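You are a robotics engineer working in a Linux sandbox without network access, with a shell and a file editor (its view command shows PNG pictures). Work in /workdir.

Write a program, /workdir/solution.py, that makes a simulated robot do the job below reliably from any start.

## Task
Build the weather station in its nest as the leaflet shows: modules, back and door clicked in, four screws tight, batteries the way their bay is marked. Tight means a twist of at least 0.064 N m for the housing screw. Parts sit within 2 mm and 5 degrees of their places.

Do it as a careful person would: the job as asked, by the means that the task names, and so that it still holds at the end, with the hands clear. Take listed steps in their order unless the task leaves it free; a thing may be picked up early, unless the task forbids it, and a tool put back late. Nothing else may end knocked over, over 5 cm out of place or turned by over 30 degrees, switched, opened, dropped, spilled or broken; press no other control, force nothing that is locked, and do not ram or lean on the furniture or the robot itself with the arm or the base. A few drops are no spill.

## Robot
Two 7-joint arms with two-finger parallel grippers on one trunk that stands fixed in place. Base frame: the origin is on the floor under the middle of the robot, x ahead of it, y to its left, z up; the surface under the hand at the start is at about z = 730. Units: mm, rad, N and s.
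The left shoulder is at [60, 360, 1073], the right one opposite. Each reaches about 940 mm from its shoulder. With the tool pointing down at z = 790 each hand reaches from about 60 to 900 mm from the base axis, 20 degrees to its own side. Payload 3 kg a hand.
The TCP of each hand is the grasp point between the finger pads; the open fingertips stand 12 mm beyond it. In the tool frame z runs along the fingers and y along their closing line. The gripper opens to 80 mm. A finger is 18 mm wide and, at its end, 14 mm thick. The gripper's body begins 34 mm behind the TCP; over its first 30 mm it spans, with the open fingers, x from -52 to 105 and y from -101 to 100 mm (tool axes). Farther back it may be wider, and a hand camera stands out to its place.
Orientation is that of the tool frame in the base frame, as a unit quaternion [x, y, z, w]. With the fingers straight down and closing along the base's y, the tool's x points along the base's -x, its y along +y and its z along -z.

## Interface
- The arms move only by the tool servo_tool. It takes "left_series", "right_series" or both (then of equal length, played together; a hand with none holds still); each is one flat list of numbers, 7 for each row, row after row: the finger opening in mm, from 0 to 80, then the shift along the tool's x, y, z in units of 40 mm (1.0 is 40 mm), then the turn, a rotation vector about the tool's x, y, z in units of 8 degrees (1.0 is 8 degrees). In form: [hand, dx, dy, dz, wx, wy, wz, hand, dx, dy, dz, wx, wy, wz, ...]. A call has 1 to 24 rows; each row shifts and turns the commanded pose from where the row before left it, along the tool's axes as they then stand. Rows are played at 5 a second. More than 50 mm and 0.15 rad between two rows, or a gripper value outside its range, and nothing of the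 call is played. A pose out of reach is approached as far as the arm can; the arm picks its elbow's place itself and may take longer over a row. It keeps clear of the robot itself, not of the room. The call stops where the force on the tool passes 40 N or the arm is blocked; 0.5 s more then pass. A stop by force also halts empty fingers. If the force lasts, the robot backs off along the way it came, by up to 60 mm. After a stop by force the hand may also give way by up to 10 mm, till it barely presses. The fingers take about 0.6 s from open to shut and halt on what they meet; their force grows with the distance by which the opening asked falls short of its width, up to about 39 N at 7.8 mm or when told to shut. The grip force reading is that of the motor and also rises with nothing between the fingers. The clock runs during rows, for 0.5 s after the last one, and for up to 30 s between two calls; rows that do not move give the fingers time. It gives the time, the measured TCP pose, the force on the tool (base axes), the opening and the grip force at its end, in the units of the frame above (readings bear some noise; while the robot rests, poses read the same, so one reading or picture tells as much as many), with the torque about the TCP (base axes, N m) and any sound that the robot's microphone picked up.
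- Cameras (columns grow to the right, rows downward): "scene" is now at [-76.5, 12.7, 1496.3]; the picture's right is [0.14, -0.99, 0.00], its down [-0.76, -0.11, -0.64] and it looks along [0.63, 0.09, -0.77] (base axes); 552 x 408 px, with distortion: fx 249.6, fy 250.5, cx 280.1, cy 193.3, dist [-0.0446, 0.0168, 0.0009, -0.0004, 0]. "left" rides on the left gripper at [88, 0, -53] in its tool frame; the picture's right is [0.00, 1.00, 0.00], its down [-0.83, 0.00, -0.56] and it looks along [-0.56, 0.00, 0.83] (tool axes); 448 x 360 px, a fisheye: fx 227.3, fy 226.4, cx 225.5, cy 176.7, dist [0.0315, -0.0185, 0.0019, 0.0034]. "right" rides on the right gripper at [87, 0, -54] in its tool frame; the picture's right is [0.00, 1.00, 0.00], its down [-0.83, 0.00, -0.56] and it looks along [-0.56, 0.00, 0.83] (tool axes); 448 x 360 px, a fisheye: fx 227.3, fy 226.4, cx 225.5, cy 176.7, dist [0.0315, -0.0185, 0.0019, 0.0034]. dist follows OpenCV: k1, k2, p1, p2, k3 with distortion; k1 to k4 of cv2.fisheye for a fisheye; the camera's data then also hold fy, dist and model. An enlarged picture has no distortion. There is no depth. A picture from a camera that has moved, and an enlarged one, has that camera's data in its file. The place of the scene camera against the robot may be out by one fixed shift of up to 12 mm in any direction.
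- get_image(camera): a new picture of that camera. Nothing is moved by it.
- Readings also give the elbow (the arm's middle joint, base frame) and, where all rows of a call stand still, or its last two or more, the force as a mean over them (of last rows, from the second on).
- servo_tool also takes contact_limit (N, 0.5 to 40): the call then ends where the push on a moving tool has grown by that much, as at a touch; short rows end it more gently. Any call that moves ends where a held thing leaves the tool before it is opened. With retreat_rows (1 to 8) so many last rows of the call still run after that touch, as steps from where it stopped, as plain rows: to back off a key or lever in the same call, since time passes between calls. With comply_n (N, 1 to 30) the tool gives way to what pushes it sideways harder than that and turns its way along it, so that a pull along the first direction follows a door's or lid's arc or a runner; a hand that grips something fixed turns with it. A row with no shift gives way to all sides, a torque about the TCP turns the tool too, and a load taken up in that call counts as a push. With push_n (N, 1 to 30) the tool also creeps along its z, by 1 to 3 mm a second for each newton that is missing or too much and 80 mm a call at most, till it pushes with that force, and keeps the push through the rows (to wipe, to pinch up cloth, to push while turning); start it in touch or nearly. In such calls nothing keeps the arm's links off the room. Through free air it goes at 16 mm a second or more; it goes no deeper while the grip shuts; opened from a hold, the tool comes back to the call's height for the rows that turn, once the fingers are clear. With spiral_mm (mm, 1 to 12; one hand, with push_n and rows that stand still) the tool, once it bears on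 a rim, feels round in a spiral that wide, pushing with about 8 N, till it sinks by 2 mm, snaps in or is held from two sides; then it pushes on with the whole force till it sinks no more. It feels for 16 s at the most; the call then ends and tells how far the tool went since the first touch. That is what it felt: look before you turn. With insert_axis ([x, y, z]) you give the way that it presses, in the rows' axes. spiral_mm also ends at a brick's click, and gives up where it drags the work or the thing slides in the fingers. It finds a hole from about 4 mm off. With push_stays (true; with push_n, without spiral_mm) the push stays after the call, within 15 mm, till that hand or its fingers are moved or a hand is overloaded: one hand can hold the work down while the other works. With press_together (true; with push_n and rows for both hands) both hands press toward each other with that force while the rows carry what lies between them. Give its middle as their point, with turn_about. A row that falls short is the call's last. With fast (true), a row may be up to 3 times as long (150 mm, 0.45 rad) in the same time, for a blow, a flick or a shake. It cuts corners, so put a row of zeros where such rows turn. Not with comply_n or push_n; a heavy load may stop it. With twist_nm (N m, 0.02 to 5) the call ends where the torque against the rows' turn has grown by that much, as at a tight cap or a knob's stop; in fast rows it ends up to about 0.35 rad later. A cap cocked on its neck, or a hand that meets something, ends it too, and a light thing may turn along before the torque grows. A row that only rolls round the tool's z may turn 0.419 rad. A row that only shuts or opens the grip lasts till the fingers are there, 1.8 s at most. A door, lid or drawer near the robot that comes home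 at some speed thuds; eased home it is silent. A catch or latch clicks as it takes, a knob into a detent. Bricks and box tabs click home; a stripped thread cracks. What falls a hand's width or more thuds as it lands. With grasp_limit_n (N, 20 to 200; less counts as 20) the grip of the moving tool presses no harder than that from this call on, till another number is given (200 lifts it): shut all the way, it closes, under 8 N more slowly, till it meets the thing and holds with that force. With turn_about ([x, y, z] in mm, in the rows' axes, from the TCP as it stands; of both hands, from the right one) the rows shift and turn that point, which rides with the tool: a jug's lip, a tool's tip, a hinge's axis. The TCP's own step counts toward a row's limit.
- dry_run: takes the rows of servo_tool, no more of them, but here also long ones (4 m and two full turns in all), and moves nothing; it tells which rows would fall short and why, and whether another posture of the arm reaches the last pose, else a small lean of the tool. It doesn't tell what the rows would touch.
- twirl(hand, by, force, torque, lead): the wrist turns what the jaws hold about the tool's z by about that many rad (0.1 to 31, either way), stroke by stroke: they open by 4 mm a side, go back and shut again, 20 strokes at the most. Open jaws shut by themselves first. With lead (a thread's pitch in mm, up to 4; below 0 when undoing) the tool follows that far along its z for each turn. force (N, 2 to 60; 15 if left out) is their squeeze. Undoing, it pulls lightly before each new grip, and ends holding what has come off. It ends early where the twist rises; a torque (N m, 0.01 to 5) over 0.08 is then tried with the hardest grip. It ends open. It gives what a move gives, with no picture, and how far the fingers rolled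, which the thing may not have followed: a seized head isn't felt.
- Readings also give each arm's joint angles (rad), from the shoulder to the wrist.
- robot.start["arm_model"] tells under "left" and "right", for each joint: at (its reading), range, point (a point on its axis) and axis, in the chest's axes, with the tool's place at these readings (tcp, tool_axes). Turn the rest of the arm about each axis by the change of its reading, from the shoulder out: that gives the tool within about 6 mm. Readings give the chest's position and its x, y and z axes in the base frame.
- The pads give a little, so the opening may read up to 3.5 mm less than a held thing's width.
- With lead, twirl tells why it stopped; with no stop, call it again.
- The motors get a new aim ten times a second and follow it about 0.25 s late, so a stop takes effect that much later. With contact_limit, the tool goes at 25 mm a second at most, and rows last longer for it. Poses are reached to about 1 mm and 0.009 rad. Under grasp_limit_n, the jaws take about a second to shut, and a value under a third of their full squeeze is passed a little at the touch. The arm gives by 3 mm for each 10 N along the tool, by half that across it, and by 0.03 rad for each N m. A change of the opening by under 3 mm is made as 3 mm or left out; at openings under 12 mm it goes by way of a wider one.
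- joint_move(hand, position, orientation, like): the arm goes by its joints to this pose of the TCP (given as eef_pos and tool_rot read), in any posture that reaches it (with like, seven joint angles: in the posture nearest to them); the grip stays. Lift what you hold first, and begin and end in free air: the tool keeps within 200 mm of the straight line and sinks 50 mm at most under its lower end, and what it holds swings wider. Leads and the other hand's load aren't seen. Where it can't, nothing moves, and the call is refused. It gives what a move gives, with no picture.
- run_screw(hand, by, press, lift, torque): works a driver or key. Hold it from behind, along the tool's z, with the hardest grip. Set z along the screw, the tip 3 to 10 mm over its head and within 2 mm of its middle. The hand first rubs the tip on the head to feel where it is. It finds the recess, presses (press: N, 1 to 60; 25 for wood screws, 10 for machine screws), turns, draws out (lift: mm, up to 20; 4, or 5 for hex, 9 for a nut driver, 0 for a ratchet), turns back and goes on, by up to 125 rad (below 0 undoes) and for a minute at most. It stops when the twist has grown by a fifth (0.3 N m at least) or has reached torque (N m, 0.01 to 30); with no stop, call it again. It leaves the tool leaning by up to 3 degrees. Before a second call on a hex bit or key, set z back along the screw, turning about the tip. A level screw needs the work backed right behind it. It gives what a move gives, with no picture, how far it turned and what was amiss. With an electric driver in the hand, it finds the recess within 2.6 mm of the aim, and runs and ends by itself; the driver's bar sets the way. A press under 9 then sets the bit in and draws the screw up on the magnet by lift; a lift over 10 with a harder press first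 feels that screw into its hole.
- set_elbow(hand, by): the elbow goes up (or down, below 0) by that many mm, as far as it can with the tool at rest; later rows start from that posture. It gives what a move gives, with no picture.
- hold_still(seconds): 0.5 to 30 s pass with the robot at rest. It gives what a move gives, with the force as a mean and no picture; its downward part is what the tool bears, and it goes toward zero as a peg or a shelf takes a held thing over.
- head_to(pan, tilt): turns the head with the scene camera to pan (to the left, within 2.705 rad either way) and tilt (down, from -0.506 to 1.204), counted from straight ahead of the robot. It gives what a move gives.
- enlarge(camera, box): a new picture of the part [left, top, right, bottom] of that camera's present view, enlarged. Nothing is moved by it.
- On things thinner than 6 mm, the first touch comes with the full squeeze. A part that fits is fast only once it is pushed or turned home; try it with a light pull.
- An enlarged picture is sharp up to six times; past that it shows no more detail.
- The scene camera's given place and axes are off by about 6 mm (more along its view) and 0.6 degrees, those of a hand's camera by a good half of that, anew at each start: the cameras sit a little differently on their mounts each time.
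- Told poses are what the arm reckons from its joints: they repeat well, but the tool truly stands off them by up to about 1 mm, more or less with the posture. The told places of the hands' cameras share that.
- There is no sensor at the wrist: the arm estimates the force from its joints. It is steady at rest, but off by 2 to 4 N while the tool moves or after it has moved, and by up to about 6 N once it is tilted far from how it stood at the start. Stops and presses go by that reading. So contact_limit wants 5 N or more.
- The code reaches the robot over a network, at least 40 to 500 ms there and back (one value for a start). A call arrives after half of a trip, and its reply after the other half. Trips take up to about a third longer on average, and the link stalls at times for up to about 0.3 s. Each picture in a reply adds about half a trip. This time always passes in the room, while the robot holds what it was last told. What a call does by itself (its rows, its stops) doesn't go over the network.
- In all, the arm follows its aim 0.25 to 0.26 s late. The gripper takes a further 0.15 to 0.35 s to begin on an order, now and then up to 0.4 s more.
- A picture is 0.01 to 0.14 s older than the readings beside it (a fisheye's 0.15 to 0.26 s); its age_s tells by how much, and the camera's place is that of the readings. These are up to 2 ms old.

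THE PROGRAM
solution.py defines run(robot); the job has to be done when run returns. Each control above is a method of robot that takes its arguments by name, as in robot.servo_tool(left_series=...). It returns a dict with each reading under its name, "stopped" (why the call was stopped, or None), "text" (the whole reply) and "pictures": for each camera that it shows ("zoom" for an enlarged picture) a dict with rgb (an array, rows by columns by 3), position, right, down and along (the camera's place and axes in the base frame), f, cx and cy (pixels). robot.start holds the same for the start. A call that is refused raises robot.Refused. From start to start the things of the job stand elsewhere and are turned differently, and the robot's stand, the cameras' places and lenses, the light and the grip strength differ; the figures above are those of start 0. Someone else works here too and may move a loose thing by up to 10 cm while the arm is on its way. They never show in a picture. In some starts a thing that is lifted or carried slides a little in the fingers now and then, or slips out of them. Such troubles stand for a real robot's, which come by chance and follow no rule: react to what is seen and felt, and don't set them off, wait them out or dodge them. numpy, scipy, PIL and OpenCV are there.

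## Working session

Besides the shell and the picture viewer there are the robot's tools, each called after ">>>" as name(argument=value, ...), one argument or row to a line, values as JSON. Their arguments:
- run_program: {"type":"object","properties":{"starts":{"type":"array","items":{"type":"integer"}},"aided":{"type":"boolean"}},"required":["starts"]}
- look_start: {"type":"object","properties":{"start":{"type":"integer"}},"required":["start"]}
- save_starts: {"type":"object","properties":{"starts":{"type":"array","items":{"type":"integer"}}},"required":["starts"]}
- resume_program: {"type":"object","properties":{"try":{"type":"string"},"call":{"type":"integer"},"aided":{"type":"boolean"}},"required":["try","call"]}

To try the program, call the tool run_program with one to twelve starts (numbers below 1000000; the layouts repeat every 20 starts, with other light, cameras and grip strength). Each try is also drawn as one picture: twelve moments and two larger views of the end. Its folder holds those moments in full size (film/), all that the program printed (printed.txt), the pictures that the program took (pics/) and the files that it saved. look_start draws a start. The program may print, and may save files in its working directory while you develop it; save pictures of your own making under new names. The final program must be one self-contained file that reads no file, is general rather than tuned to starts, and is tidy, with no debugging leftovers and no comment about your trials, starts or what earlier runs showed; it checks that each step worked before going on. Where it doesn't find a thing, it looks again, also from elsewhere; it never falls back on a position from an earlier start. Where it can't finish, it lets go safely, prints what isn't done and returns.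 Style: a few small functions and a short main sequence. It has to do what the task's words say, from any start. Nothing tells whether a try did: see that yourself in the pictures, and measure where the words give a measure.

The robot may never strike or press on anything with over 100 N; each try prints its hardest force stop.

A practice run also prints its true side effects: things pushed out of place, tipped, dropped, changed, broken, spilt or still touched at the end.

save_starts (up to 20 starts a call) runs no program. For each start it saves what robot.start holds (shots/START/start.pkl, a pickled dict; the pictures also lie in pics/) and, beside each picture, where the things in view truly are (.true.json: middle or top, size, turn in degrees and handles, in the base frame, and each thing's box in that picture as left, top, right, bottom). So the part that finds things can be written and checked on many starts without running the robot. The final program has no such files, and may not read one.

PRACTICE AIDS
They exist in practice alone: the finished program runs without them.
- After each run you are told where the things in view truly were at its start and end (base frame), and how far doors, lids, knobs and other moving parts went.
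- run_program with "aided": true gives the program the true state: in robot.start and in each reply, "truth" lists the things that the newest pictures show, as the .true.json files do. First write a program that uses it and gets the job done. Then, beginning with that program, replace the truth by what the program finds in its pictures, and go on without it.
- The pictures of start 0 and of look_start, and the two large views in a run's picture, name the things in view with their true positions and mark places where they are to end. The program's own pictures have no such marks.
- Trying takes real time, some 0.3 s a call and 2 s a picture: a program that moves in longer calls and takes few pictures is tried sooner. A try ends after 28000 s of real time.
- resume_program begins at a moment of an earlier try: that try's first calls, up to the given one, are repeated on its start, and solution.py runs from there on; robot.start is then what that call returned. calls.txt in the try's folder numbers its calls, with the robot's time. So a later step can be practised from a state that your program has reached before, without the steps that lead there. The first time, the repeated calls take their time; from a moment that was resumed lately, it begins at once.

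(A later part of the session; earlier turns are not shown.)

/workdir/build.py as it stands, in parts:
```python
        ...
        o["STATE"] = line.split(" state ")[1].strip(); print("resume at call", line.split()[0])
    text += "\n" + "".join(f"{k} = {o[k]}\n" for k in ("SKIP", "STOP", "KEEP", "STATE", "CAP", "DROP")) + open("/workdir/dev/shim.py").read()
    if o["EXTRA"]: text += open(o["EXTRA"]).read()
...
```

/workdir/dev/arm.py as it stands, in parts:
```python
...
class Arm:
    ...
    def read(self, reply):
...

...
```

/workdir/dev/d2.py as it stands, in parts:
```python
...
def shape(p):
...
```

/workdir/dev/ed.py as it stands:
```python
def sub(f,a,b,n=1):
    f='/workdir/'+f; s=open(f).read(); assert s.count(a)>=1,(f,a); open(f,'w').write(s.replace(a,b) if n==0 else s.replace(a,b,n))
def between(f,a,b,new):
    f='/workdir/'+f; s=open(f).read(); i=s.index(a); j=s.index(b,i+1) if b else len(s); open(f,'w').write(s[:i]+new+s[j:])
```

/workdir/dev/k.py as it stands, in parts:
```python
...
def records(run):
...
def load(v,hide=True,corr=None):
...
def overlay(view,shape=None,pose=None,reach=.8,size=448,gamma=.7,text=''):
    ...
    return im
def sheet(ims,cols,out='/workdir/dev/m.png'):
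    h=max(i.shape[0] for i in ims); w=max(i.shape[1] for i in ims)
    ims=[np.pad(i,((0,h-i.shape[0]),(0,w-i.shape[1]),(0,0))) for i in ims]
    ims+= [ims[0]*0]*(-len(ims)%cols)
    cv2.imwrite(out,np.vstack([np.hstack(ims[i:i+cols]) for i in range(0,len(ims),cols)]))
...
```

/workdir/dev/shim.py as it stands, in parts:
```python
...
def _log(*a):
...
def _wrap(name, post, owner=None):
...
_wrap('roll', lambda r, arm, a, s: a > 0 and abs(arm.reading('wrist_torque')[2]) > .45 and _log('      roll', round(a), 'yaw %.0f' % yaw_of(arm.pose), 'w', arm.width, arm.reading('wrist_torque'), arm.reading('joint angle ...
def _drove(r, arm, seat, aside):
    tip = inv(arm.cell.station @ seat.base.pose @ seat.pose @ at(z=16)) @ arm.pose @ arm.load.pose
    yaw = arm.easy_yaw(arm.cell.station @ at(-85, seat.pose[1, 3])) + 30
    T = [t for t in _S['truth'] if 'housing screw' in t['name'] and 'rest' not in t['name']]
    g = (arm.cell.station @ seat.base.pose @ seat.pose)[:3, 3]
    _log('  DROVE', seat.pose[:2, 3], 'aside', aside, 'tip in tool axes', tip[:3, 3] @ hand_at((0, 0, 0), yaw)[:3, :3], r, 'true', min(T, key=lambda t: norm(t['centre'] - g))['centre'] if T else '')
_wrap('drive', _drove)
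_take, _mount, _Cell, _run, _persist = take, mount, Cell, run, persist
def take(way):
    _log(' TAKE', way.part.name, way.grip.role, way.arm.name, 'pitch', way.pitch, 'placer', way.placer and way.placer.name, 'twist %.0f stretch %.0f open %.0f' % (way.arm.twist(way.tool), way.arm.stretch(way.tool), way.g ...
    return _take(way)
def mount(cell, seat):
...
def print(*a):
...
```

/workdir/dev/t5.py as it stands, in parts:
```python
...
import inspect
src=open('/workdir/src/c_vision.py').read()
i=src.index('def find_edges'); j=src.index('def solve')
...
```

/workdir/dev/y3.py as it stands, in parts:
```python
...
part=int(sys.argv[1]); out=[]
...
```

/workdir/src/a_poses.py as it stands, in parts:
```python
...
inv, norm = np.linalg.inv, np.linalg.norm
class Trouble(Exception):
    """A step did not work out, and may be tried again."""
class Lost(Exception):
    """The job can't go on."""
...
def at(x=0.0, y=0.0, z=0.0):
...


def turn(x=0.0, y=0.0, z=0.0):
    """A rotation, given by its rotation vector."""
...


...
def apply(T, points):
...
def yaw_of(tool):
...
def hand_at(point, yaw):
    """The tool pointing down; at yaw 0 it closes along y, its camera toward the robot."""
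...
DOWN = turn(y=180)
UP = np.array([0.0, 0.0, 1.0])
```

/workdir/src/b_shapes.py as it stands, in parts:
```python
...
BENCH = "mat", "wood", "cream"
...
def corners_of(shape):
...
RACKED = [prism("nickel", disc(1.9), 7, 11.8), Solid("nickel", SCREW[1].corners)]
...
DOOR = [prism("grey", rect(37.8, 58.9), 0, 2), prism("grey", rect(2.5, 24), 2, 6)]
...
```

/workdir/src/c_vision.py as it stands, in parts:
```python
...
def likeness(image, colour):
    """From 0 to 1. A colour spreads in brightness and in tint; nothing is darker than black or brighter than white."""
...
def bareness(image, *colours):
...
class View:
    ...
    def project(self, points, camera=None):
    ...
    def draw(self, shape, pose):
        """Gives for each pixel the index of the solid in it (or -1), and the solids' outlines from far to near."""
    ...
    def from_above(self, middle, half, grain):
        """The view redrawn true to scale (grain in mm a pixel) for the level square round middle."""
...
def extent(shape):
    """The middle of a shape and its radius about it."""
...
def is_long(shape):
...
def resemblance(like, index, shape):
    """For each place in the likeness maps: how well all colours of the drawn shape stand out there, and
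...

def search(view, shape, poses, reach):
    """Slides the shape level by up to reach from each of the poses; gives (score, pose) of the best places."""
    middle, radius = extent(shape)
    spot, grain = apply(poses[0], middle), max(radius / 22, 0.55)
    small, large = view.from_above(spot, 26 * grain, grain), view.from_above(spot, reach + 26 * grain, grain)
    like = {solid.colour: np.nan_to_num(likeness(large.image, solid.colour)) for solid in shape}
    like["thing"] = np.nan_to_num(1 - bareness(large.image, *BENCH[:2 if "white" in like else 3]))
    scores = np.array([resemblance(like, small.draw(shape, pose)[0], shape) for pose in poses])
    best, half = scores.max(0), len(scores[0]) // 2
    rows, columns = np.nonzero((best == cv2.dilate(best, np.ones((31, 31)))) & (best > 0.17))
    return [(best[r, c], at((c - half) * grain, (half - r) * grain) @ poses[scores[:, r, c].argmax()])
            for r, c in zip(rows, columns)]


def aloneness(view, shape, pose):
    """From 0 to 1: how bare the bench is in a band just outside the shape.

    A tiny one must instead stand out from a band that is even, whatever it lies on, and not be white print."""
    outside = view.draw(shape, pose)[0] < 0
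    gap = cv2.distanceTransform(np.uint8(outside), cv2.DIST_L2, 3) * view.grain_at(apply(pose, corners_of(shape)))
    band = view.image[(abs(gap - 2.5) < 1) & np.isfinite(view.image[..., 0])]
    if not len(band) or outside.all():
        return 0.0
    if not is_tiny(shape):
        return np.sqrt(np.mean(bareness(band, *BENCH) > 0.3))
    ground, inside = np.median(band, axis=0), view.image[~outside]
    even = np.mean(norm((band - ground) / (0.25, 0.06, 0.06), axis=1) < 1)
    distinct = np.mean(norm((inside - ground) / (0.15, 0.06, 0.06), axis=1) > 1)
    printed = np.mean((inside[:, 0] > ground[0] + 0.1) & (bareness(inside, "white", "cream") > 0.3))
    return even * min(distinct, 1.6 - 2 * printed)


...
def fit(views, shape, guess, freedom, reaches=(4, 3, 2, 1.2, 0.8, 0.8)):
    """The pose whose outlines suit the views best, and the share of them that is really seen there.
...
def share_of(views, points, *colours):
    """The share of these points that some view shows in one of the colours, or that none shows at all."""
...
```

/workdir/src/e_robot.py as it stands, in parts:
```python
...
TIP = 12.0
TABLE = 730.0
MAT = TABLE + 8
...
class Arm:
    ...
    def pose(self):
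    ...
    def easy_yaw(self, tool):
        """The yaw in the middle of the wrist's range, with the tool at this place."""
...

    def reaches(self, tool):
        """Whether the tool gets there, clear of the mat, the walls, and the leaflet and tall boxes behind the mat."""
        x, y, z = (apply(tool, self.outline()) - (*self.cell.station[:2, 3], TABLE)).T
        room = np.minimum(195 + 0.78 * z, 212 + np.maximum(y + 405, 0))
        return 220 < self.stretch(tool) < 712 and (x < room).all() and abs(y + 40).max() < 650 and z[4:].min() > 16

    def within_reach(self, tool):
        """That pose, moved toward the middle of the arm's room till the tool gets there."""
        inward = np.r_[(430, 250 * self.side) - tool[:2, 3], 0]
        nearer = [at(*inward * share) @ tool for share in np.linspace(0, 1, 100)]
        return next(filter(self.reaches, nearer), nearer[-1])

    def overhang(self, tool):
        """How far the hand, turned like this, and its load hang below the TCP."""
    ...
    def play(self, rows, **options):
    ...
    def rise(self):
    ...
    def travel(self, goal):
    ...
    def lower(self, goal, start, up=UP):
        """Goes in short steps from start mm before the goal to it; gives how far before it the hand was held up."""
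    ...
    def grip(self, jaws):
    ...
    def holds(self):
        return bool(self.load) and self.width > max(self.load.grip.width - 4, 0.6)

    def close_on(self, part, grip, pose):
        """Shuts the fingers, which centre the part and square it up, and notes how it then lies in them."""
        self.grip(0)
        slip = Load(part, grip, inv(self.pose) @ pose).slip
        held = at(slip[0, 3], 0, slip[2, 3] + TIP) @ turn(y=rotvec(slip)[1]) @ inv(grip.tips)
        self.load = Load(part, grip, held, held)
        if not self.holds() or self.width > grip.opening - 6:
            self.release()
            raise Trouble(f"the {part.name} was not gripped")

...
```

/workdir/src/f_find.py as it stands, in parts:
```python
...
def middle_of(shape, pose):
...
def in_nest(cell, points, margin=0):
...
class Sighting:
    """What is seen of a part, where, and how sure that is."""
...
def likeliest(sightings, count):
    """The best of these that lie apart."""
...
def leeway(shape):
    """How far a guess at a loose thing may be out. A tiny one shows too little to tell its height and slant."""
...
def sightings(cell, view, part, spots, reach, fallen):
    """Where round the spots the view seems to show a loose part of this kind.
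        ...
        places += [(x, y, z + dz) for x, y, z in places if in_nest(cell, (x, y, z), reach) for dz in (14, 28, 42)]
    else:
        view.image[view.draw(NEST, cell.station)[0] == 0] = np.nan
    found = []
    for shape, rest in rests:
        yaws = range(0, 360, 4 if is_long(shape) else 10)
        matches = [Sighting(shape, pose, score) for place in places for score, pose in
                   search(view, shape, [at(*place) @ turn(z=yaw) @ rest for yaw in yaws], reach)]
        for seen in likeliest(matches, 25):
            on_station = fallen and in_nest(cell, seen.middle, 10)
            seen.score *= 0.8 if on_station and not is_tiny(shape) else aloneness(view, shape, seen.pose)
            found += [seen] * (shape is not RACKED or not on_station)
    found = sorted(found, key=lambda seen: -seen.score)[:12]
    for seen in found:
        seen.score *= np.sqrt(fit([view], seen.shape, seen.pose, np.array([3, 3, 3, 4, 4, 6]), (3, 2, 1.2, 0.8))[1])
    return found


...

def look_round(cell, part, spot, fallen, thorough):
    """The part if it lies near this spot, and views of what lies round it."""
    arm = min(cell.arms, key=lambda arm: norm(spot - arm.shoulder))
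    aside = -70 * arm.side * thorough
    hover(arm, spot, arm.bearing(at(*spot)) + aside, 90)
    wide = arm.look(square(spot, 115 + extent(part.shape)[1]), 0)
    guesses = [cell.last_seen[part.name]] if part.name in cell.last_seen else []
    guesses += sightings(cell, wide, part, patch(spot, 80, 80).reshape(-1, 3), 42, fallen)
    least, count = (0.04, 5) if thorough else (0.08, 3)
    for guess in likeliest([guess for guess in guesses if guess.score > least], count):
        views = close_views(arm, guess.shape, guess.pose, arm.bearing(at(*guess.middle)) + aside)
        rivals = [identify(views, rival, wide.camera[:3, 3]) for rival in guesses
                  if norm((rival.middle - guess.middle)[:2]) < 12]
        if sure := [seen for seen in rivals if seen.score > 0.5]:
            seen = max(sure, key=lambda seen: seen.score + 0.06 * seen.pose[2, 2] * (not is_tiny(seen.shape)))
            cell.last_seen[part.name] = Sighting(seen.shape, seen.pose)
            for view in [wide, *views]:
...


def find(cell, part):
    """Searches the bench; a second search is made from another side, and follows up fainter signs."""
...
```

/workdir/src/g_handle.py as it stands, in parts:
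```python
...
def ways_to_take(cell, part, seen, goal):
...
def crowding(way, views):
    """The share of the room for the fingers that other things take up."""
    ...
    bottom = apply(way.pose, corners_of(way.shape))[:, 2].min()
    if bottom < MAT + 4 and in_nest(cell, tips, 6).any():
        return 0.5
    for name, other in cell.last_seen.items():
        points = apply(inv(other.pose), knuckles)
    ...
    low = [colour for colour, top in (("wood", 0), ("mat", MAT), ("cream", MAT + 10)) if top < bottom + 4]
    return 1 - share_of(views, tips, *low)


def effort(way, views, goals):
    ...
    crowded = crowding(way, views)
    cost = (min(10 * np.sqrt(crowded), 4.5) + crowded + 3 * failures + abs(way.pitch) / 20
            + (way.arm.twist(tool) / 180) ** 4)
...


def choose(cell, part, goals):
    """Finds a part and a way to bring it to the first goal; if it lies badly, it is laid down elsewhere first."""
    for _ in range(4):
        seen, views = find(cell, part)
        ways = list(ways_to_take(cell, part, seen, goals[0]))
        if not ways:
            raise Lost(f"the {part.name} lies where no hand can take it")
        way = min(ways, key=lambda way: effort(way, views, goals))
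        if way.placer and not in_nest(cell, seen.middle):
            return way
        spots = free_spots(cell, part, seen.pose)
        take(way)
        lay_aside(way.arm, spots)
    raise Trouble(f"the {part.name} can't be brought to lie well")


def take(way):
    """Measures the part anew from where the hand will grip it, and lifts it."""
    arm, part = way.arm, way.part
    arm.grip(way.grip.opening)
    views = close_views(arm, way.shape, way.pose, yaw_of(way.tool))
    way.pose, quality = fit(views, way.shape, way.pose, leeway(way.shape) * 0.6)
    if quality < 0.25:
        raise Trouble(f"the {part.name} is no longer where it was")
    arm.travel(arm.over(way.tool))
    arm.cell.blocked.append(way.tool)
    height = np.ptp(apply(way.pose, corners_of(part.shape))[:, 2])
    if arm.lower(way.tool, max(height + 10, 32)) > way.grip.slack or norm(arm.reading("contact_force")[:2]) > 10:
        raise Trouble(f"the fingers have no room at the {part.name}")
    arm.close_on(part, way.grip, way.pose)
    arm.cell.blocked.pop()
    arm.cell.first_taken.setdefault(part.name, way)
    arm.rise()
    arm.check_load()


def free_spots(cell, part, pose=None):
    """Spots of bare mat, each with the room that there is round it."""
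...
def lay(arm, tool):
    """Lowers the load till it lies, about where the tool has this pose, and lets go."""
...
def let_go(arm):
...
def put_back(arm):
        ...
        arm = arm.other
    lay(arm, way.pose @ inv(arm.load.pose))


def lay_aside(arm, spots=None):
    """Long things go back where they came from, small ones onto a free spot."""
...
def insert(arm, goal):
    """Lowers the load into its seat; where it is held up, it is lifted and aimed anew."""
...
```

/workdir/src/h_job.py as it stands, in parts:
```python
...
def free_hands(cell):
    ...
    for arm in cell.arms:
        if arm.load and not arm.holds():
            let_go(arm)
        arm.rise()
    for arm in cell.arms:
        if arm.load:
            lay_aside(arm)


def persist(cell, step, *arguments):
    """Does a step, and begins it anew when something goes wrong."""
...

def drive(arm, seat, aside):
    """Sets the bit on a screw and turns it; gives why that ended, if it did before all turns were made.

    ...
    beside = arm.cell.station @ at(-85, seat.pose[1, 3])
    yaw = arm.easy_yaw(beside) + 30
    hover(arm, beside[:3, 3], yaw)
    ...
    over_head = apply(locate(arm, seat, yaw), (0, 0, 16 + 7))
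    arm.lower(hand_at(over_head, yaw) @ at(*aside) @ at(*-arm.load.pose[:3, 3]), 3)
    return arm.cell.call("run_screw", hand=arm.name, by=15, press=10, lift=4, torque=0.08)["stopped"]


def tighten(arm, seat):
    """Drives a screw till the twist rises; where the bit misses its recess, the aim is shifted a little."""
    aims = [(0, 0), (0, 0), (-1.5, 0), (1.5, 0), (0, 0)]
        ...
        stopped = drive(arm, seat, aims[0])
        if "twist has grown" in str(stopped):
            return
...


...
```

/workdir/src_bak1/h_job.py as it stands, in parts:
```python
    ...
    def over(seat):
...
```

```bash
cd /workdir && cp -r src src_bak6 && cat > /tmp/e1.py <<'EOF'
import sys; sys.path.insert(0,'/workdir/dev')
from ed import *
# 1
sub('src/e_robot.py','''    def reaches(self, tool):''','''    def reaches(self, tool, margin=0):''')
sub('src/e_robot.py','''212 + np.maximum(y + 405, 0))
''','''212 + np.maximum(y + 405, 0)) - margin
''')
sub('src/e_robot.py','''        return next(filter(self.reaches, nearer), nearer[-1])''','''        return next((tool for tool in nearer if self.reaches(tool, 15)), nearer[-1])''')
# 5
sub('src/e_robot.py','''self.width > max(self.load.grip.width - 4, 0.6)''','''self.width > 0.6''')
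sub('src/e_robot.py','''        if not self.holds() or self.width > grip.opening - 6:''','''        if not max(0.75 * grip.width - 1, 0.6) < self.width < grip.opening - 6:''')
sub('src/h_job.py','''        if arm.load and not arm.holds():
            let_go(arm)
        arm.rise()''','''        if arm.load:
            arm.grip(0)
            if not arm.holds():
                let_go(arm)
        arm.rise()''')
# 2
between('src/c_vision.py','def search(','def aloneness(','''def peaks(scores, poses, grain):
    """Gives (score, pose) of the best places in score maps, one map for each of the poses."""
    best, half = scores.max(0), len(scores[0]) // 2
    rows, columns = np.nonzero((best == cv2.dilate(best, np.ones((31, 31)))) & (best > 0.17))
    return [(best[r, c], at((c - half) * grain, (half - r) * grain) @ poses[scores[:, r, c].argmax()])
            for r, c in zip(rows, columns)]


def search(view, shape, poses, reach):
    """Slides the shape level by up to reach from each of the poses, and tells where its colours match."""
    middle, radius = extent(shape)
    spot, grain = apply(poses[0], middle), max(radius / 22, 0.55)
    small, large = view.from_above(spot, 26 * grain, grain), view.from_above(spot, reach + 26 * grain, grain)
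    like = {solid.colour: np.nan_to_num(likeness(large.image, solid.colour)) for solid in shape}
    like["thing"] = np.nan_to_num(1 - bareness(large.image, *BENCH[:2 if "white" in like else 3]))
    return peaks(np.array([resemblance(like, small.draw(shape, pose)[0], shape) for pose in poses]), poses, grain)


def creases(image, faint):
    """The direction of the edge in each pixel, as a vector of twice its angle; a faint edge gives a short one."""
    gx, gy = (cv2.Sobel(np.nan_to_num(np.float32(image)), cv2.CV_32F, *order) for order in ((1, 0), (0, 1)))
    return np.dstack([gx * gx - gy * gy, 2 * gx * gy]) / (gx * gx + gy * gy + faint ** 2)[..., None]


def trace(view, shape, poses, reach, grain=0.8):
    """Like search, but by the run of the edges alone: for a thing that lies on its own colour."""
    middle, radius = extent(shape)
    small, large = (view.from_above(apply(poses[0], middle), radius + more, grain) for more in (3, reach + 3))
    seen = cv2.GaussianBlur(creases(large.image[..., 0], 0.07), (0, 0), 1)
    drawn = [creases(cv2.GaussianBlur(np.float32(small.draw(shape, pose)[0]), (0, 0), 0.7), 1) for pose in poses]
    scores = [cv2.matchTemplate(seen, stencil, cv2.TM_CCORR) / norm(stencil, axis=2).sum() for stencil in drawn]
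    return peaks(np.array(scores), poses, grain)


''')
EOF
python3 /tmp/e1.py; cat dev/k.py; ls runs 2>/dev/null | tail -5; ls
```

```text
from scipy.optimize import least_squares
import sys,glob,pickle,json,os
for _f in sorted(glob.glob('/workdir/src/[a-h]_*.py')): exec(compile(open(_f).read(),_f,'exec'))
np.set_printoptions(precision=2,suppress=True,linewidth=190)
def records(run):
    R=[]
    with open(f'/workdir/runs/{run}/keep.pkl','rb') as f:
        while True:
            try: R.append(pickle.load(f))
            except Exception: break
    calls=[int(l.split()[0]) for l in open(f'/workdir/runs/{run}/calls.txt') if 'enlarge' in l]
    pics=sorted(glob.glob(f'/workdir/runs/{run}/pics/*_zoom.png'),key=lambda p:int(os.path.basename(p).split('_')[0]))
    m=dict(zip(calls,pics))
    for r in R:
        r['run']=run
        for v in r['views']: v['file']=m.get(v['n'])
    return R
import functools
@functools.lru_cache(None)
def gain_of(run,cam):
    rgb=cv2.imread(sorted(glob.glob(f'{run}/pics/*_{cam}.png'),key=lambda p:int(os.path.basename(p).split('_')[0]))[-1])[...,::-1]
    return balance(rgb)
def load(v,hide=True,corr=None):
    j=json.load(open(v['file'][:-3]+'json')); rgb=cv2.imread(v['file'])[...,::-1]
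    rgb=balanced(rgb,gain_of(v['file'].split('/pics/')[0],v['cam']))
    view=View(tones(rgb),v['camera'] if corr is None else camera_of(j)@corr,j['f'],(j['cx'],j['cy']))
    view.told=v.get('shift',np.eye(4))@camera_of(j); view.tool=v['tool']; view.info=v
    if hide and v['cam']!='scene':
        c=view.camera; view.camera=view.told@(v['corr'] if corr is None else corr); view.hide(fingers(v['w']),v['tool']); view.camera=c
    return view
def rgb_of(view):
    L,a,b=np.moveaxis(np.nan_to_num(view.image,nan=-1),-1,0); rg=L+b/3
    return np.clip((np.exp(np.dstack([rg-b,rg-a/2,rg+a/2]))-.1)*255,0,255).astype(np.uint8)
def overlay(view,shape=None,pose=None,reach=.8,size=448,gamma=.7,text=''):
    im=(255*(rgb_of(view)/255.)**gamma).astype(np.uint8); k=size/im.shape[0]; im=cv2.resize(im,None,fx=k,fy=k,interpolation=cv2.INTER_CUBIC)
    if shape is not None:
        pts=outline_points(view,shape,pose,4*view.grain_at(apply(pose,corners_of(shape))))[0]
        for u in view.project(apply(pose,pts)): cv2.circle(im,tuple(np.int32(((u+.5)*k-.5)*16)),10,(0,0,255),-1,cv2.LINE_AA,4)
        if reach:
            for u in find_edges(view,shape,pose,reach).found: cv2.circle(im,tuple(np.int32(((u+.5)*k-.5)*16)),8,(0,255,0),-1,cv2.LINE_AA,4)
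    cv2.putText(im,text,(3,14),0,.45,(0,0,0),3); cv2.putText(im,text,(3,14),0,.45,(255,255,255),1)
    return im
def sheet(ims,cols,out='/workdir/dev/m.png'):
    h=max(i.shape[0] for i in ims); w=max(i.shape[1] for i in ims)
    ims=[np.pad(i,((0,h-i.shape[0]),(0,w-i.shape[1]),(0,0))) for i in ims]
    ims+= [ims[0]*0]*(-len(ims)%cols)
    cv2.imwrite(out,np.vstack([np.hstack(ims[i:i+cols]) for i in range(0,len(ims),cols)]))
def mk(e,D=np.eye(4),hide=True):
    p=e['pic']; v=View(tones(p['rgb']),camera_of(p)@D,p['f'],(p['cx'],p['cy']))
    if hide: v.hide(fingers(e['w']),e['pose'])
    return v
060_start405
060_start411
060_start413
060_start414
060_start417
build.py
dev
pics
runs
shots
solution.py
src
src_bak1
src_bak2
src_bak3
src_bak4
src_bak5
src_bak6
start0
truth.txt
```

```bash
cd /workdir && cat > /tmp/e2.py <<'EOF'
import sys; sys.path.insert(0,'/workdir/dev')
from ed import *
sub('src/f_find.py','''        for seen in likeliest(matches, 25):
''','''        if fallen and part is door:
            poses = [cell.station @ at(z=35) @ turn(z=yaw) for yaw in range(0, 180, 4)]
            matches += [Sighting(shape, pose, 0.6 * score) for score, pose in trace(view, shape, poses, 115)
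                        if in_nest(cell, pose[:3, 3])]
        for seen in likeliest(matches, 25):
''')
sub('src/f_find.py','''def look_round(''','''def is_real(cell, seen):
    """Whether a sighting is sure enough, and lies on the bench or the nest and not in them.

    Little else passes for a long thing, so less is asked of that."""
    corners = apply(seen.pose, corners_of(seen.shape))
    ground = np.where(in_nest(cell, corners), cell.station[2, 3], TABLE)
    return seen.score > (0.33 if is_long(seen.shape) else 0.5) and (corners[:, 2] > ground - 4).all()


def look_round(''')
sub('src/f_find.py','''if seen.score > 0.5]:''','''if is_real(cell, seen)]:''')
EOF
python3 /tmp/e2.py; cat > dev/z7.py <<'EOF'
exec(open('/workdir/dev/k.py').read())
import time,types
R=[r for r in records('060_start349') if r['n']>1637 and r['who']=='matches']
true=np.array([567,-16,780.])
st=[l for l in open('/workdir/runs/060_start349/log.txt') if 'MOUNT 14' in l][0]
station=np.array(eval(st.split('state ')[1])[0])
cell=types.SimpleNamespace(station=station,seated=[],last_seen={})
for r in R[:26]:
    v=load(r['views'][0]); u=v.project(true)
    if not (0<u[0]<v.image.shape[1] and 0<u[1]<v.image.shape[0]): continue
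    t=time.time()
    F=likeliest(sightings(cell,v,door,r['guess'],115 if r['views'][0]['cam']=='scene' else 42,True),5)
    print(r['n'],r['views'][0]['cam'],'%.1fs'%(time.time()-t),' '.join('%.2f%s%s'%(m.score,m.middle.round(),'*'*int(norm(m.middle-true)<8)) for m in F))
EOF
python3 dev/z7.py
```

```text
1641 right 2.0s 0.25[ 605. -112.  755.] 0.25[ 613. -113.  741.] 0.25[ 595. -110.  769.] 0.24[ 587. -109.  783.] 0.24[566.  19. 783.]
1664 scene 0.5s 0.34[553. -41. 783.] 0.33[566. -43. 769.] 0.32[553.  24. 783.] 0.32[566.  26. 769.] 0.29[ 393. -102.  783.]
1664 scene 0.5s 0.31[ 582. -170.  783.] 0.28[ 596. -173.  769.] 0.28[787.  38. 783.] 0.26[593.  40. 755.] 0.26[605.  40. 741.]
1666 right 1.6s 0.29[ 587. -158.  783.] 0.29[ 600. -162.  769.] 0.27[567.  20. 783.] 0.26[ 595. -108.  769.] 0.26[ 587. -110.  783.]
1680 right 2.0s 0.29[ 596. -164.  769.] 0.25[ 595. -108.  769.] 0.25[ 614. -107.  741.] 0.25[ 604. -164.  769.] 0.24[ 582. -164.  783.]
1703 right 1.6s 0.31[ 581. -170.  783.] 0.26[ 602. -166.  755.] 0.26[ 589. -110.  783.] 0.24[549. -99. 755.] 0.23[576.  11. 783.]
1726 scene 0.5s 0.33[566. -41. 769.] 0.33[553. -41. 783.] 0.32[566.  26. 769.] 0.32[553.  24. 783.] 0.29[ 393. -102.  783.]
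1726 scene 0.5s 0.30[ 583. -170.  783.] 0.27[787.  38. 783.] 0.27[ 596. -173.  769.] 0.27[593.  40. 755.] 0.26[605.  40. 741.]
1728 left 1.6s 0.24[581. -37. 783.] 0.23[589. -49. 769.] 0.22[570.  42. 783.] 0.21[599. -61. 755.] 0.21[599. -83. 741.]
1743 right 2.0s 0.30[ 599. -162.  769.] 0.30[ 588. -158.  783.] 0.26[ 587. -110.  783.] 0.26[ 595. -108.  769.] 0.25[ 606. -108.  755.]
```

```bash
cd /workdir && cat > dev/z8.py <<'EOF'
exec(open('/workdir/dev/k.py').read())
import time,types
R=[r for r in records('060_start349') if r['n']>1637 and r['who']=='matches']
true=np.array([567,-16,780.])
st=[l for l in open('/workdir/runs/060_start349/log.txt') if 'MOUNT 14' in l][0]
station=np.array(eval(st.split('state ')[1])[0]); print(station)
cell=types.SimpleNamespace(station=station,seated=[],last_seen={})
ims=[]
for r in R[:36]:
    v=load(r['views'][0]); u=v.project(true)
    if not (0<u[0]<v.image.shape[1] and 0<u[1]<v.image.shape[0]): continue
    M=sorted([m for m in trace(v,DOOR,[station@at(z=35)@turn(z=y) for y in range(0,180,4)],115) if in_nest(cell,m[1][:3,3])],key=lambda m:-m[0])
    print(r['n'],r['views'][0]['cam'],' '.join('%.2f q%.2f%s%s'%(s,fit([v],DOOR,p,np.array([3, 3, 3, 4, 4, 6]), (3, 2, 1.2, 0.8))[1],p[:2,3].round(),'*'*int(norm(p[:3,3]-true)<8)) for s,p in M[:6]))
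    ims.append(overlay(v.from_above(true,70,.5),size=280,gamma=.6,text=str(r['n'])))
sheet(ims,5)
EOF
python3 dev/z8.py
```

```text
[[  1.    -0.01   0.   568.79]
 [  0.01   1.    -0.   -73.62]
 [ -0.     0.     1.   745.02]
 [  0.     0.     0.     1.  ]]
1641 right 0.52 q0.53[565.  21.] 0.44 q0.46[529.   6.] 0.43 q0.62[564. -18.]* 0.40 q0.31[ 570. -121.] 0.37 q0.45[ 560. -169.] 0.37 q0.35[ 552. -130.]
1664 scene 0.37 q0.63[568. -15.]* 0.32 q0.20[521.  18.] 0.32 q0.61[553. -71.] 0.30 q0.37[ 552. -130.] 0.29 q0.43[ 533. -127.] 0.28 q0.50[542.  42.]
1664 scene 0.51 q0.52[568. -15.]* 0.43 q0.55[567.  25.] 0.35 q0.52[566.  42.] 0.33 q0.48[ 589. -129.] 0.32 q0.21[ 568. -121.] 0.31 q0.38[ 562. -170.]
1666 right 0.51 q0.61[566.  20.] 0.48 q0.42[526.  -0.] 0.46 q0.74[564. -16.]* 0.46 q0.35[ 570. -130.] 0.40 q0.54[ 551. -130.] 0.39 q0.58[ 587. -130.]
1680 right 0.51 q0.49[565.  20.] 0.46 q0.48[564. -16.]* 0.45 q0.33[528.  -0.] 0.42 q0.45[ 570. -121.] 0.40 q0.42[ 552. -130.] 0.38 q0.51[ 585. -129.]
1703 right 0.56 q0.83[566. -18.]* 0.42 q0.53[567.  19.] 0.41 q0.52[ 567. -130.] 0.41 q0.39[535. -10.] 0.40 q0.54[ 588. -130.] 0.39 q0.45[ 550. -130.]
1726 scene 0.37 q0.57[569. -15.]* 0.33 q0.19[522.  18.] 0.31 q0.59[553. -70.] 0.30 q0.47[ 533. -152.] 0.29 q0.44[ 534. -130.] 0.29 q0.40[ 552. -130.]
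1726 scene 0.49 q0.49[568. -14.]* 0.42 q0.55[567.  25.] 0.34 q0.45[520.  16.] 0.34 q0.48[565.  42.] 0.33 q0.49[ 590. -129.] 0.32 q0.19[ 569. -120.]
1728 left 0.44 q0.38[567.  -7.] 0.43 q0.46[ 570. -118.] 0.43 q0.54[562.  42.] 0.41 q0.35[529. -10.] 0.41 q0.50[568.  22.] 0.40 q0.44[528.  32.]
1743 right 0.52 q0.49[566.  21.] 0.48 q0.69[564. -16.]* 0.47 q0.43[528.  -0.] 0.45 q0.35[ 570. -120.] 0.40 q0.57[ 553. -131.] 0.39 q0.49[ 561. -169.]
1757 right 0.51 q0.58[566.  21.] 0.48 q0.50[564. -16.]* 0.48 q0.41[ 570. -120.] 0.44 q0.41[526.  -0.] 0.41 q0.50[ 552. -129.] 0.40 q0.61[ 587. -130.]
1782 right 0.55 q0.77[567. -18.]* 0.42 q0.58[567.  20.] 0.41 q0.39[ 571. -120.] 0.39 q0.40[536. -10.] 0.38 q0.60[ 589. -130.] 0.37 q0.42[ 550. -131.]
1805 scene 0.36 q0.61[570. -15.]* 0.33 q0.21[522.  18.] 0.29 q0.43[ 534. -121.] 0.29 q0.51[ 533. -151.] 0.28 q0.58[553. -70.] 0.28 q0.35[ 552. -165.]
1805 scene 0.50 q0.53[569. -14.]* 0.43 q0.53[568.  26.] 0.34 q0.19[ 569. -120.] 0.33 q0.49[566.  42.] 0.33 q0.45[ 590. -129.] 0.32 q0.51[521.  15.]
```

View /workdir/dev/m.png

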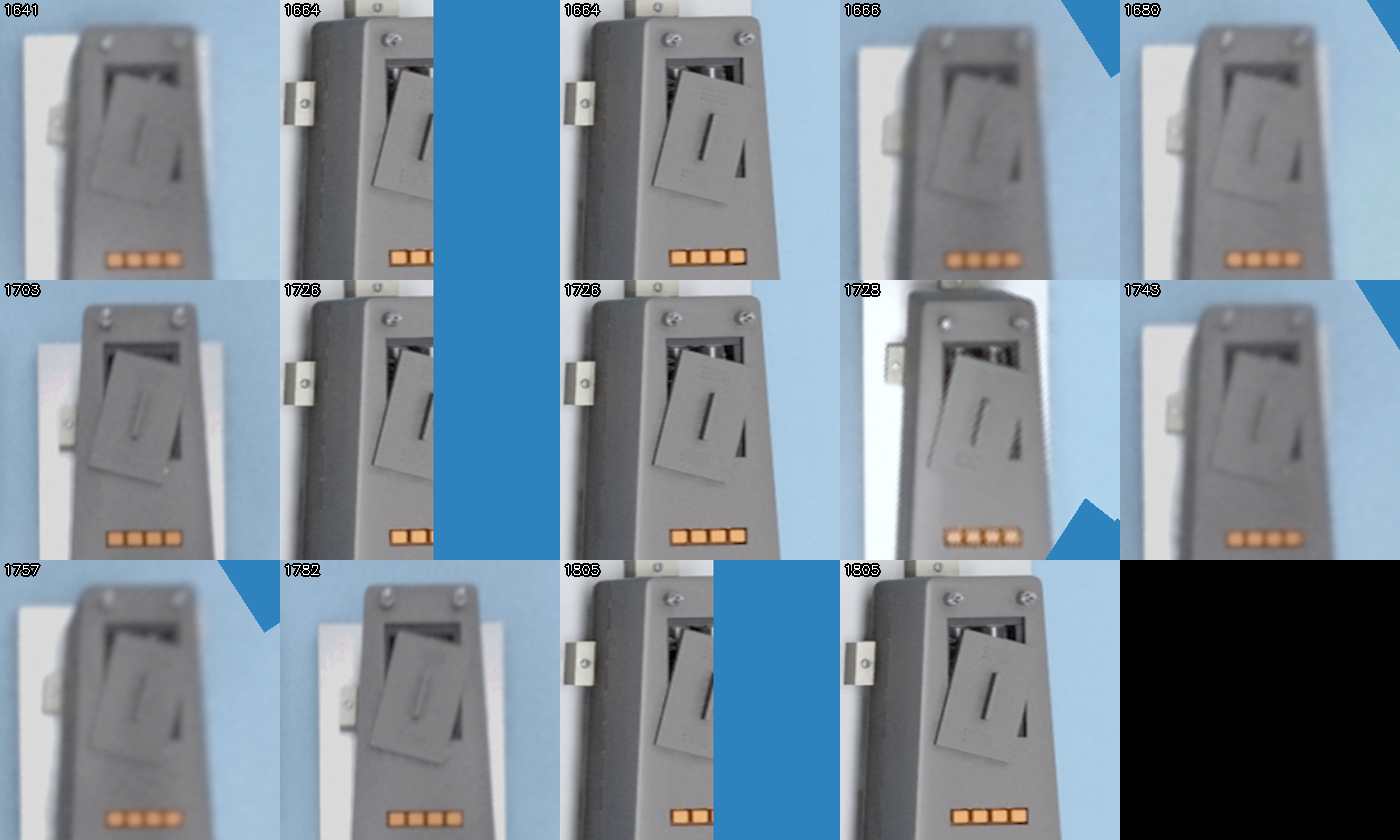

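```bash
cd /workdir && cat > /tmp/e3.py <<'EOF'
import sys; sys.path.insert(0,'/workdir/dev')
from ed import *
between('src/f_find.py','''        if fallen and part is door:''','''        for seen in likeliest(matches, 25):''','')
sub('src/f_find.py','''            on_station = fallen and in_nest(cell, seen.middle, 10)
''','''            on_station = fallen and in_nest(cell, seen.middle, 10) and part is not door
''')
sub('src/f_find.py','''    found = sorted(found, key''','''    if fallen and part is door:
        traces = trace(view, DOOR, [cell.station @ at(z=35) @ turn(z=yaw) for yaw in range(0, 180, 4)], 115)
        found += likeliest([Sighting(DOOR, pose, score) for score, pose in traces if in_nest(cell, pose[:3, 3], -12)], 4)
    found = sorted(found, key''')
EOF
python3 /tmp/e3.py; python3 dev/z7.py
```

```text
1641 right 2.0s 0.38[565.  21. 783.] 0.34[564. -18. 783.]* 0.25[ 560. -169.  783.] 0.24[ 587. -109.  783.] 0.23[ 595. -110.  769.]
1664 scene 0.6s 0.29[568. -15. 783.]* 0.29[ 393. -102.  783.] 0.28[ 403. -105.  769.] 0.28[ 413. -106.  755.] 0.27[ 422. -110.  741.]
1664 scene 0.6s 0.36[568. -15. 783.]* 0.32[567.  25. 783.] 0.29[ 582. -170.  783.] 0.28[787.  38. 783.] 0.26[ 596. -173.  769.]
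1666 right 1.6s 0.40[566.  20. 783.] 0.39[564. -16. 783.]* 0.29[ 551. -130.  783.] 0.27[ 600. -162.  769.] 0.27[ 570. -130.  783.]
1680 right 2.0s 0.35[565.  20. 783.] 0.32[564. -16. 783.]* 0.28[ 570. -121.  783.] 0.26[ 596. -164.  769.] 0.26[ 552. -130.  783.]
1703 right 1.6s 0.51[566. -18. 783.]* 0.31[567.  19. 783.] 0.30[ 567. -130.  783.] 0.27[ 581. -170.  783.] 0.25[535. -10. 783.]
1726 scene 0.5s 0.29[ 393. -102.  783.] 0.28[569. -15. 783.]* 0.28[ 403. -105.  769.] 0.27[ 413. -106.  755.] 0.27[ 422. -110.  741.]
1726 scene 0.6s 0.34[568. -14. 783.]* 0.31[567.  25. 783.] 0.29[ 583. -170.  783.] 0.27[787.  38. 783.] 0.26[ 596. -173.  769.]
1728 left 1.6s 0.29[ 570. -118.  783.] 0.29[568.  22. 783.] 0.27[567.  -7. 783.] 0.27[ 552. -118.  783.] 0.20[570.  42. 783.]
1743 right 2.0s 0.40[564. -16. 783.]* 0.36[566.  21. 783.] 0.30[ 553. -131.  783.] 0.29[ 599. -162.  769.] 0.28[ 588. -158.  783.]
```

```bash
cd /workdir && cat > /tmp/e4.py <<'EOF'
import sys; sys.path.insert(0,'/workdir/dev')
from ed import *
sub('src/f_find.py','''        found += likeliest([Sighting(DOOR, pose, score) for score, pose in traces if in_nest(cell, pose[:3, 3], -12)], 4)
''','''        on_back = [Sighting(DOOR, pose, score) for score, pose in traces if in_nest(cell, pose[:3, 3], -12)]
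        found += likeliest(on_back, 4)
''')
# 7
sub('src/g_handle.py','''    if bottom < MAT + 4 and in_nest(cell, tips, 6).any():
        return 0.5
''','')
sub('src/g_handle.py','''    return 1 - share_of(views, tips, *low)
''','''    return 1 - share_of(views, tips, *low) + (bottom < MAT + 4) * in_nest(cell, tips, 6).mean()
''')
sub('src/g_handle.py','''4.5) + crowded + 3''','''4.5) + 10 * crowded + 3''')
# 6
between('src/g_handle.py','def choose(','def take(','''def choose(cell, part, goals):
    """Finds a part and a way to bring it to the first goal; if it lies badly, it is moved elsewhere first."""
    for _ in range(4):
        seen, views = find(cell, part)
        ways = list(ways_to_take(cell, part, seen, goals[0]))
        failures = sum(norm(tool[:2, 3] - seen.middle[:2]) < extent(seen.shape)[1] + 10 for tool in cell.blocked)
        if in_nest(cell, seen.middle, 40) and seen.shape is not RACKED and (failures > 2 or not ways):
            drag(cell, seen)
            continue
        if not ways:
            raise Lost(f"the {part.name} lies where no hand can take it")
        way = min(ways, key=lambda way: effort(way, views, goals))
        if way.placer and not in_nest(cell, seen.middle):
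            return way
        spots = free_spots(cell, part, seen.pose)
        take(way)
        lay_aside(way.arm, spots)
    raise Trouble(f"the {part.name} can't be brought to lie well")


def drag(cell, seen):
    """Draws a part with the shut fingers away from the station's side, or from within it to its middle."""
    arm = min(cell.arms, key=lambda arm: norm(seen.middle - arm.shoulder))
    across = apply(inv(cell.station), seen.middle)[0]
    way = cell.station[:3, 0] * (-across if abs(across) < 25 else 45 * np.sign(across))
    tool = hand_at(seen.middle + TIP * UP, arm.easy_yaw(at(*seen.middle)))
    arm.grip(0)
    arm.travel(arm.over(tool))
    arm.lower(tool, 25)
    arm.play([np.r_[way @ tool[:3, :3] / 40 / 20, 0, 0, 0]] * 20, push_n=6)
    arm.rise()
    cell.blocked.clear()


''')
# 3b
sub('src/g_handle.py','''    way.pose, quality = fit(views, way.shape, way.pose, leeway(way.shape) * 0.6)
    if quality < 0.25:''','''    before = middle_of(way.shape, way.pose)
    way.pose, quality = fit(views, way.shape, way.pose, leeway(way.shape) * 0.6)
    if quality < 0.25 or norm(middle_of(way.shape, way.pose) - before) > 6:''')
# 8
sub('src/g_handle.py','''    lay(arm, way.pose @ inv(arm.load.pose))
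''','''    tool = way.pose @ inv(arm.load.pose)
    if arm.load.grip.role == "shift":
        tool = hand_at((*tool[:2, 3], MAT + arm.overhang(DOWN)), yaw_of(tool))
    lay(arm, tool)
''')
# 9
sub('src/h_job.py','def drive(arm, seat, aside):','def drive(arm, seat, aside, turned):')
sub('src/h_job.py','arm.easy_yaw(beside) + 30','arm.easy_yaw(beside) + 30 + turned')
sub('src/h_job.py','@ at(*aside) @','@ at(aside) @')
between('src/h_job.py','''    """Drives a screw till''','''        if "twist''','''    """Drives a screw till the twist rises; where the bit misses its recess, it is turned and shifted a little."""
    aims = [(0, 0), (0, 25), (-1.5, -20), (1.5, 0), (0, -20)]
    for _ in range(10):
        stopped = drive(arm, seat, *aims[0])
''')
sub('dev/shim.py','def _drove(r, arm, seat, aside):','def _drove(r, arm, seat, aside, turned):')
sub('dev/shim.py',"seat.pose[1, 3])) + 30","seat.pose[1, 3])) + 30 + turned")
sub('dev/shim.py',"'aside', aside,","'aside', aside, turned,")
sub('dev/shim.py',"_take, _mount,","""_effort = effort
def effort(way, views, goals):
    way.cost = _effort(way, views, goals); way.views = views; return way.cost
_wrap('drag', lambda r, cell, seen: _log('  DRAGGED', seen.middle))
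_take, _mount,""")
sub('dev/shim.py',"way.grip.opening))\n","way.grip.opening), 'cost %.1f crowd %.2f' % (way.cost, crowding(way, way.views)))\n")
EOF
python3 /tmp/e4.py; awk 'length>120' src/*.py; grep -n "identify\|PRINT\|INJ" runs/060_start404/log.txt | tail -8 | cut -c1-200; grep -n "PRINT\|INJ\|MOUNT 14" runs/060_start349/log.txt | cut -c1-120 | head; cat build.py; grep -n "INJ\|PRINT" runs/060_start414/log.txt | cut -c1-130 | tail -32
```

```text
16:#103 170s   identify left GLASS s0.40 q0.87 [565.4 250.1 745.9] lean[-0.1  0.2] yaw-0.0 TRUE d=[-0.6  0.1  0.4] yaw-90.0 tilt0
25:#137 216s INJECTED DROP display glass [653.9, 23.0, 804.9]
26:#137 221s PRINT Trying again: the left hand was stopped: injected drop.
68:#148 242s   identify left GLASS s0.07 q0.04 [612.6 148.2 766. ] lean[0. 0.] yaw144.0 TRUE d=[ 7.6  9.2 14.5] yaw-83.0 tilt25
74:#148 242s   identify left GLASS s0.23 q0.83 [605.2 138.6 751.5] lean[  4.8 -25.8] yaw6.6 TRUE d=[-0.4 -0.5 -0.1] yaw-83.0 tilt25
75:#148 242s PRINT Stopped, because the display glass lies where no hand can take it. Not done: the inner parts and the back; the screws; the batteries and the door.
76:#149 251s PRINT real 249 s, cpu 19 s, sim 251 s
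148:#473 643s INJECTED DROP radio module [590.3, -147.3, 810.0]
149:#473 648s PRINT Trying again: the right hand was stopped: injected drop.
616:#749 1087s PRINT Trying again: the fingers have no room at the screw.
641:#779 1138s PRINT Trying again: the fingers have no room at the screw.
684:#897 1364s PRINT Trying again: the fingers have no room at the screw.
768:#1054 1652s PRINT Trying again: the fingers have no room at the screw.
1010:#1518 2628s INJECTED DROP battery [522.3, -202.6, 814.5]
1011:#1518 2633s PRINT Trying again: the right hand was stopped: injected drop.
1278:#1594 2742s MOUNT 14 battery door state [[[0.999939, -0.011034, 0.000328, 568.788128], [0.011035, 0.999938, -0.0016
1300:#1637 2797s PRINT Trying again: the right hand was stopped: stopped in row 10 (right hand): the held thing left the
"""build.py [dev [key=value ...]]"""
import glob, sys
text = "\n\n".join(open(f).read().rstrip("\n") + "\n" for f in sorted(glob.glob("/workdir/src/*.py")))
if len(sys.argv) > 1:
    o = dict(SKIP=0, STOP=99, KEEP=0, CAP=3600, DROP=0, STATE=None, FROM=None, EXTRA=None)
    o.update(a.split("=", 1) for a in sys.argv[2:])
    if o["FROM"]:
        line = [l for l in open(f"/workdir/runs/{o['FROM']}/log.txt") if f" MOUNT {o['SKIP']} " in l][0]
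        o["STATE"] = line.split(" state ")[1].strip(); print("resume at call", line.split()[0])
    text += "\n" + "".join(f"{k} = {o[k]}\n" for k in ("SKIP", "STOP", "KEEP", "STATE", "CAP", "DROP")) + open("/workdir/dev/shim.py").read()
    if o["EXTRA"]: text += open(o["EXTRA"]).read()
open("/workdir/solution.py", "w").write(text)
compile(text, "solution.py", "exec"); print(len(text.splitlines()), "lines")
505:#1136 1810s INJECTED DROP screwdriver [539.9, -69.6, 971.4]
506:#1136 1813s PRINT Trying again: the left hand was stopped: injected drop.
2129:#1504 2506s PRINT Trying again: the screwdriver was not gripped.
3471:#1789 3051s PRINT Trying again: the screwdriver was not gripped.
4533:#2058 3559s PRINT Trying again: the screwdriver was not gripped.
5995:#2352 4135s PRINT Trying again: the screwdriver was not gripped.
6799:#2512 4433s PRINT Trying again: the screwdriver was not gripped.
7007:#2595 4575s PRINT Trying again: the screwdriver was not gripped.
7364:#2704 4766s PRINT Trying again: the screwdriver was not gripped.
8494:#2989 5301s PRINT Trying again: the screwdriver was not gripped.
9630:#3274 5830s PRINT Trying again: the screwdriver was not gripped.
9957:#3366 5992s PRINT Trying again: the screwdriver was not gripped.
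9959:#3371 6004s PRINT dev cap
9960:#3371 6004s PRINT real 5912 s, cpu 1264 s, sim 6004 s
```

```bash
cd /workdir && python3 build.py dev SKIP=0 STOP=1 FROM=060_start404 CAP=1500; sed -n 134,140p runs/060_start404/calls.txt | cut -c1-150
```

```text
resume at call #82
1756 lines
134 216.1 s servo_tool
135 216.5 s enlarge
136 219.3 s servo_tool
137 221.0 s servo_tool
138 222.2 s servo_tool
139 225.3 s servo_tool
140 225.7 s enlarge
```

>>> resume_program(
  try="060_start404",
  call=137,
  aided=true,
)

```text
start 404: the program ran to its end; ended at 376 s after 103 calls; force stops 0; side effects: none; picture: runs/061_start404/film.png
truly, at the start (base frame, mm): display glass middle [566.0, 250.0, 747.0], turned -90.0 degrees; backlight panel middle [650.0, 250.0, 747.0], turned -90.0 degrees; speaker middle [673.0, -385.0, 745.0], turned -90.0 degrees; main board middle [768.0, -295.0, 752.0], turned -90.0 degrees; key block middle [644.0, -337.0, 749.0], turned -179.0 degrees; radio module middle [799.0, -1.0, 745.0], turned -24.0 degrees; pressure module middle [781.0, -404.0, 744.0], turned 37.0 degrees; station back housing middle [768.0, 255.0, 750.0], turned -90.0 degrees; housing screw middle [575.0, -119.0, 741.0], turned 160.0 degrees; housing screw middle [556.0, -32.0, 741.0], turned -139.0 degrees; housing screw middle [571.0, -85.0, 741.0], turned 108.0 degrees; housing screw middle [554.0, -55.0, 741.0], turned 147.0 degrees; battery door middle [583.0, -260.0, 749.0], turned -90.0 degrees; black and copper battery middle [706.0, -259.0, 745.0], turned 107.0 degrees; black and copper battery middle [584.0, -423.0, 745.0], turned 148.0 degrees; battery cradle middle [573.0, -365.0, 742.0], turned -90.0 degrees
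truly, at the end (base frame, mm): display glass middle [668.0, -10.0, 750.0], turned -90.0 degrees; backlight panel middle [650.0, 250.0, 747.0], turned -90.0 degrees; speaker middle [673.0, -385.0, 745.0], turned -90.0 degrees; main board middle [768.0, -295.0, 752.0], turned -90.0 degrees; key block middle [644.0, -337.0, 749.0], turned -179.0 degrees; radio module middle [799.0, -1.0, 745.0], turned -24.0 degrees; pressure module middle [781.0, -404.0, 744.0], turned 37.0 degrees; station back housing middle [768.0, 255.0, 750.0], turned -90.0 degrees; housing screw middle [575.0, -119.0, 741.0], turned 160.0 degrees; housing screw middle [556.0, -32.0, 741.0], turned -139.0 degrees; housing screw middle [571.0, -85.0, 741.0], turned 108.0 degrees; housing screw middle [554.0, -55.0, 741.0], turned 147.0 degrees; battery door middle [583.0, -260.0, 749.0], turned -90.0 degrees; black and copper battery middle [706.0, -259.0, 745.0], turned 107.0 degrees; black and copper battery middle [584.0, -423.0, 745.0], turned 148.0 degrees; battery cradle middle [573.0, -365.0, 742.0], turned -90.0 degrees
#102 k1 Stopped, because dev stop. Not done: the inner parts and the back; the screws; the batteries and the door.
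#103 k1 real 143 s, cpu 7 s, sim 376 s
```

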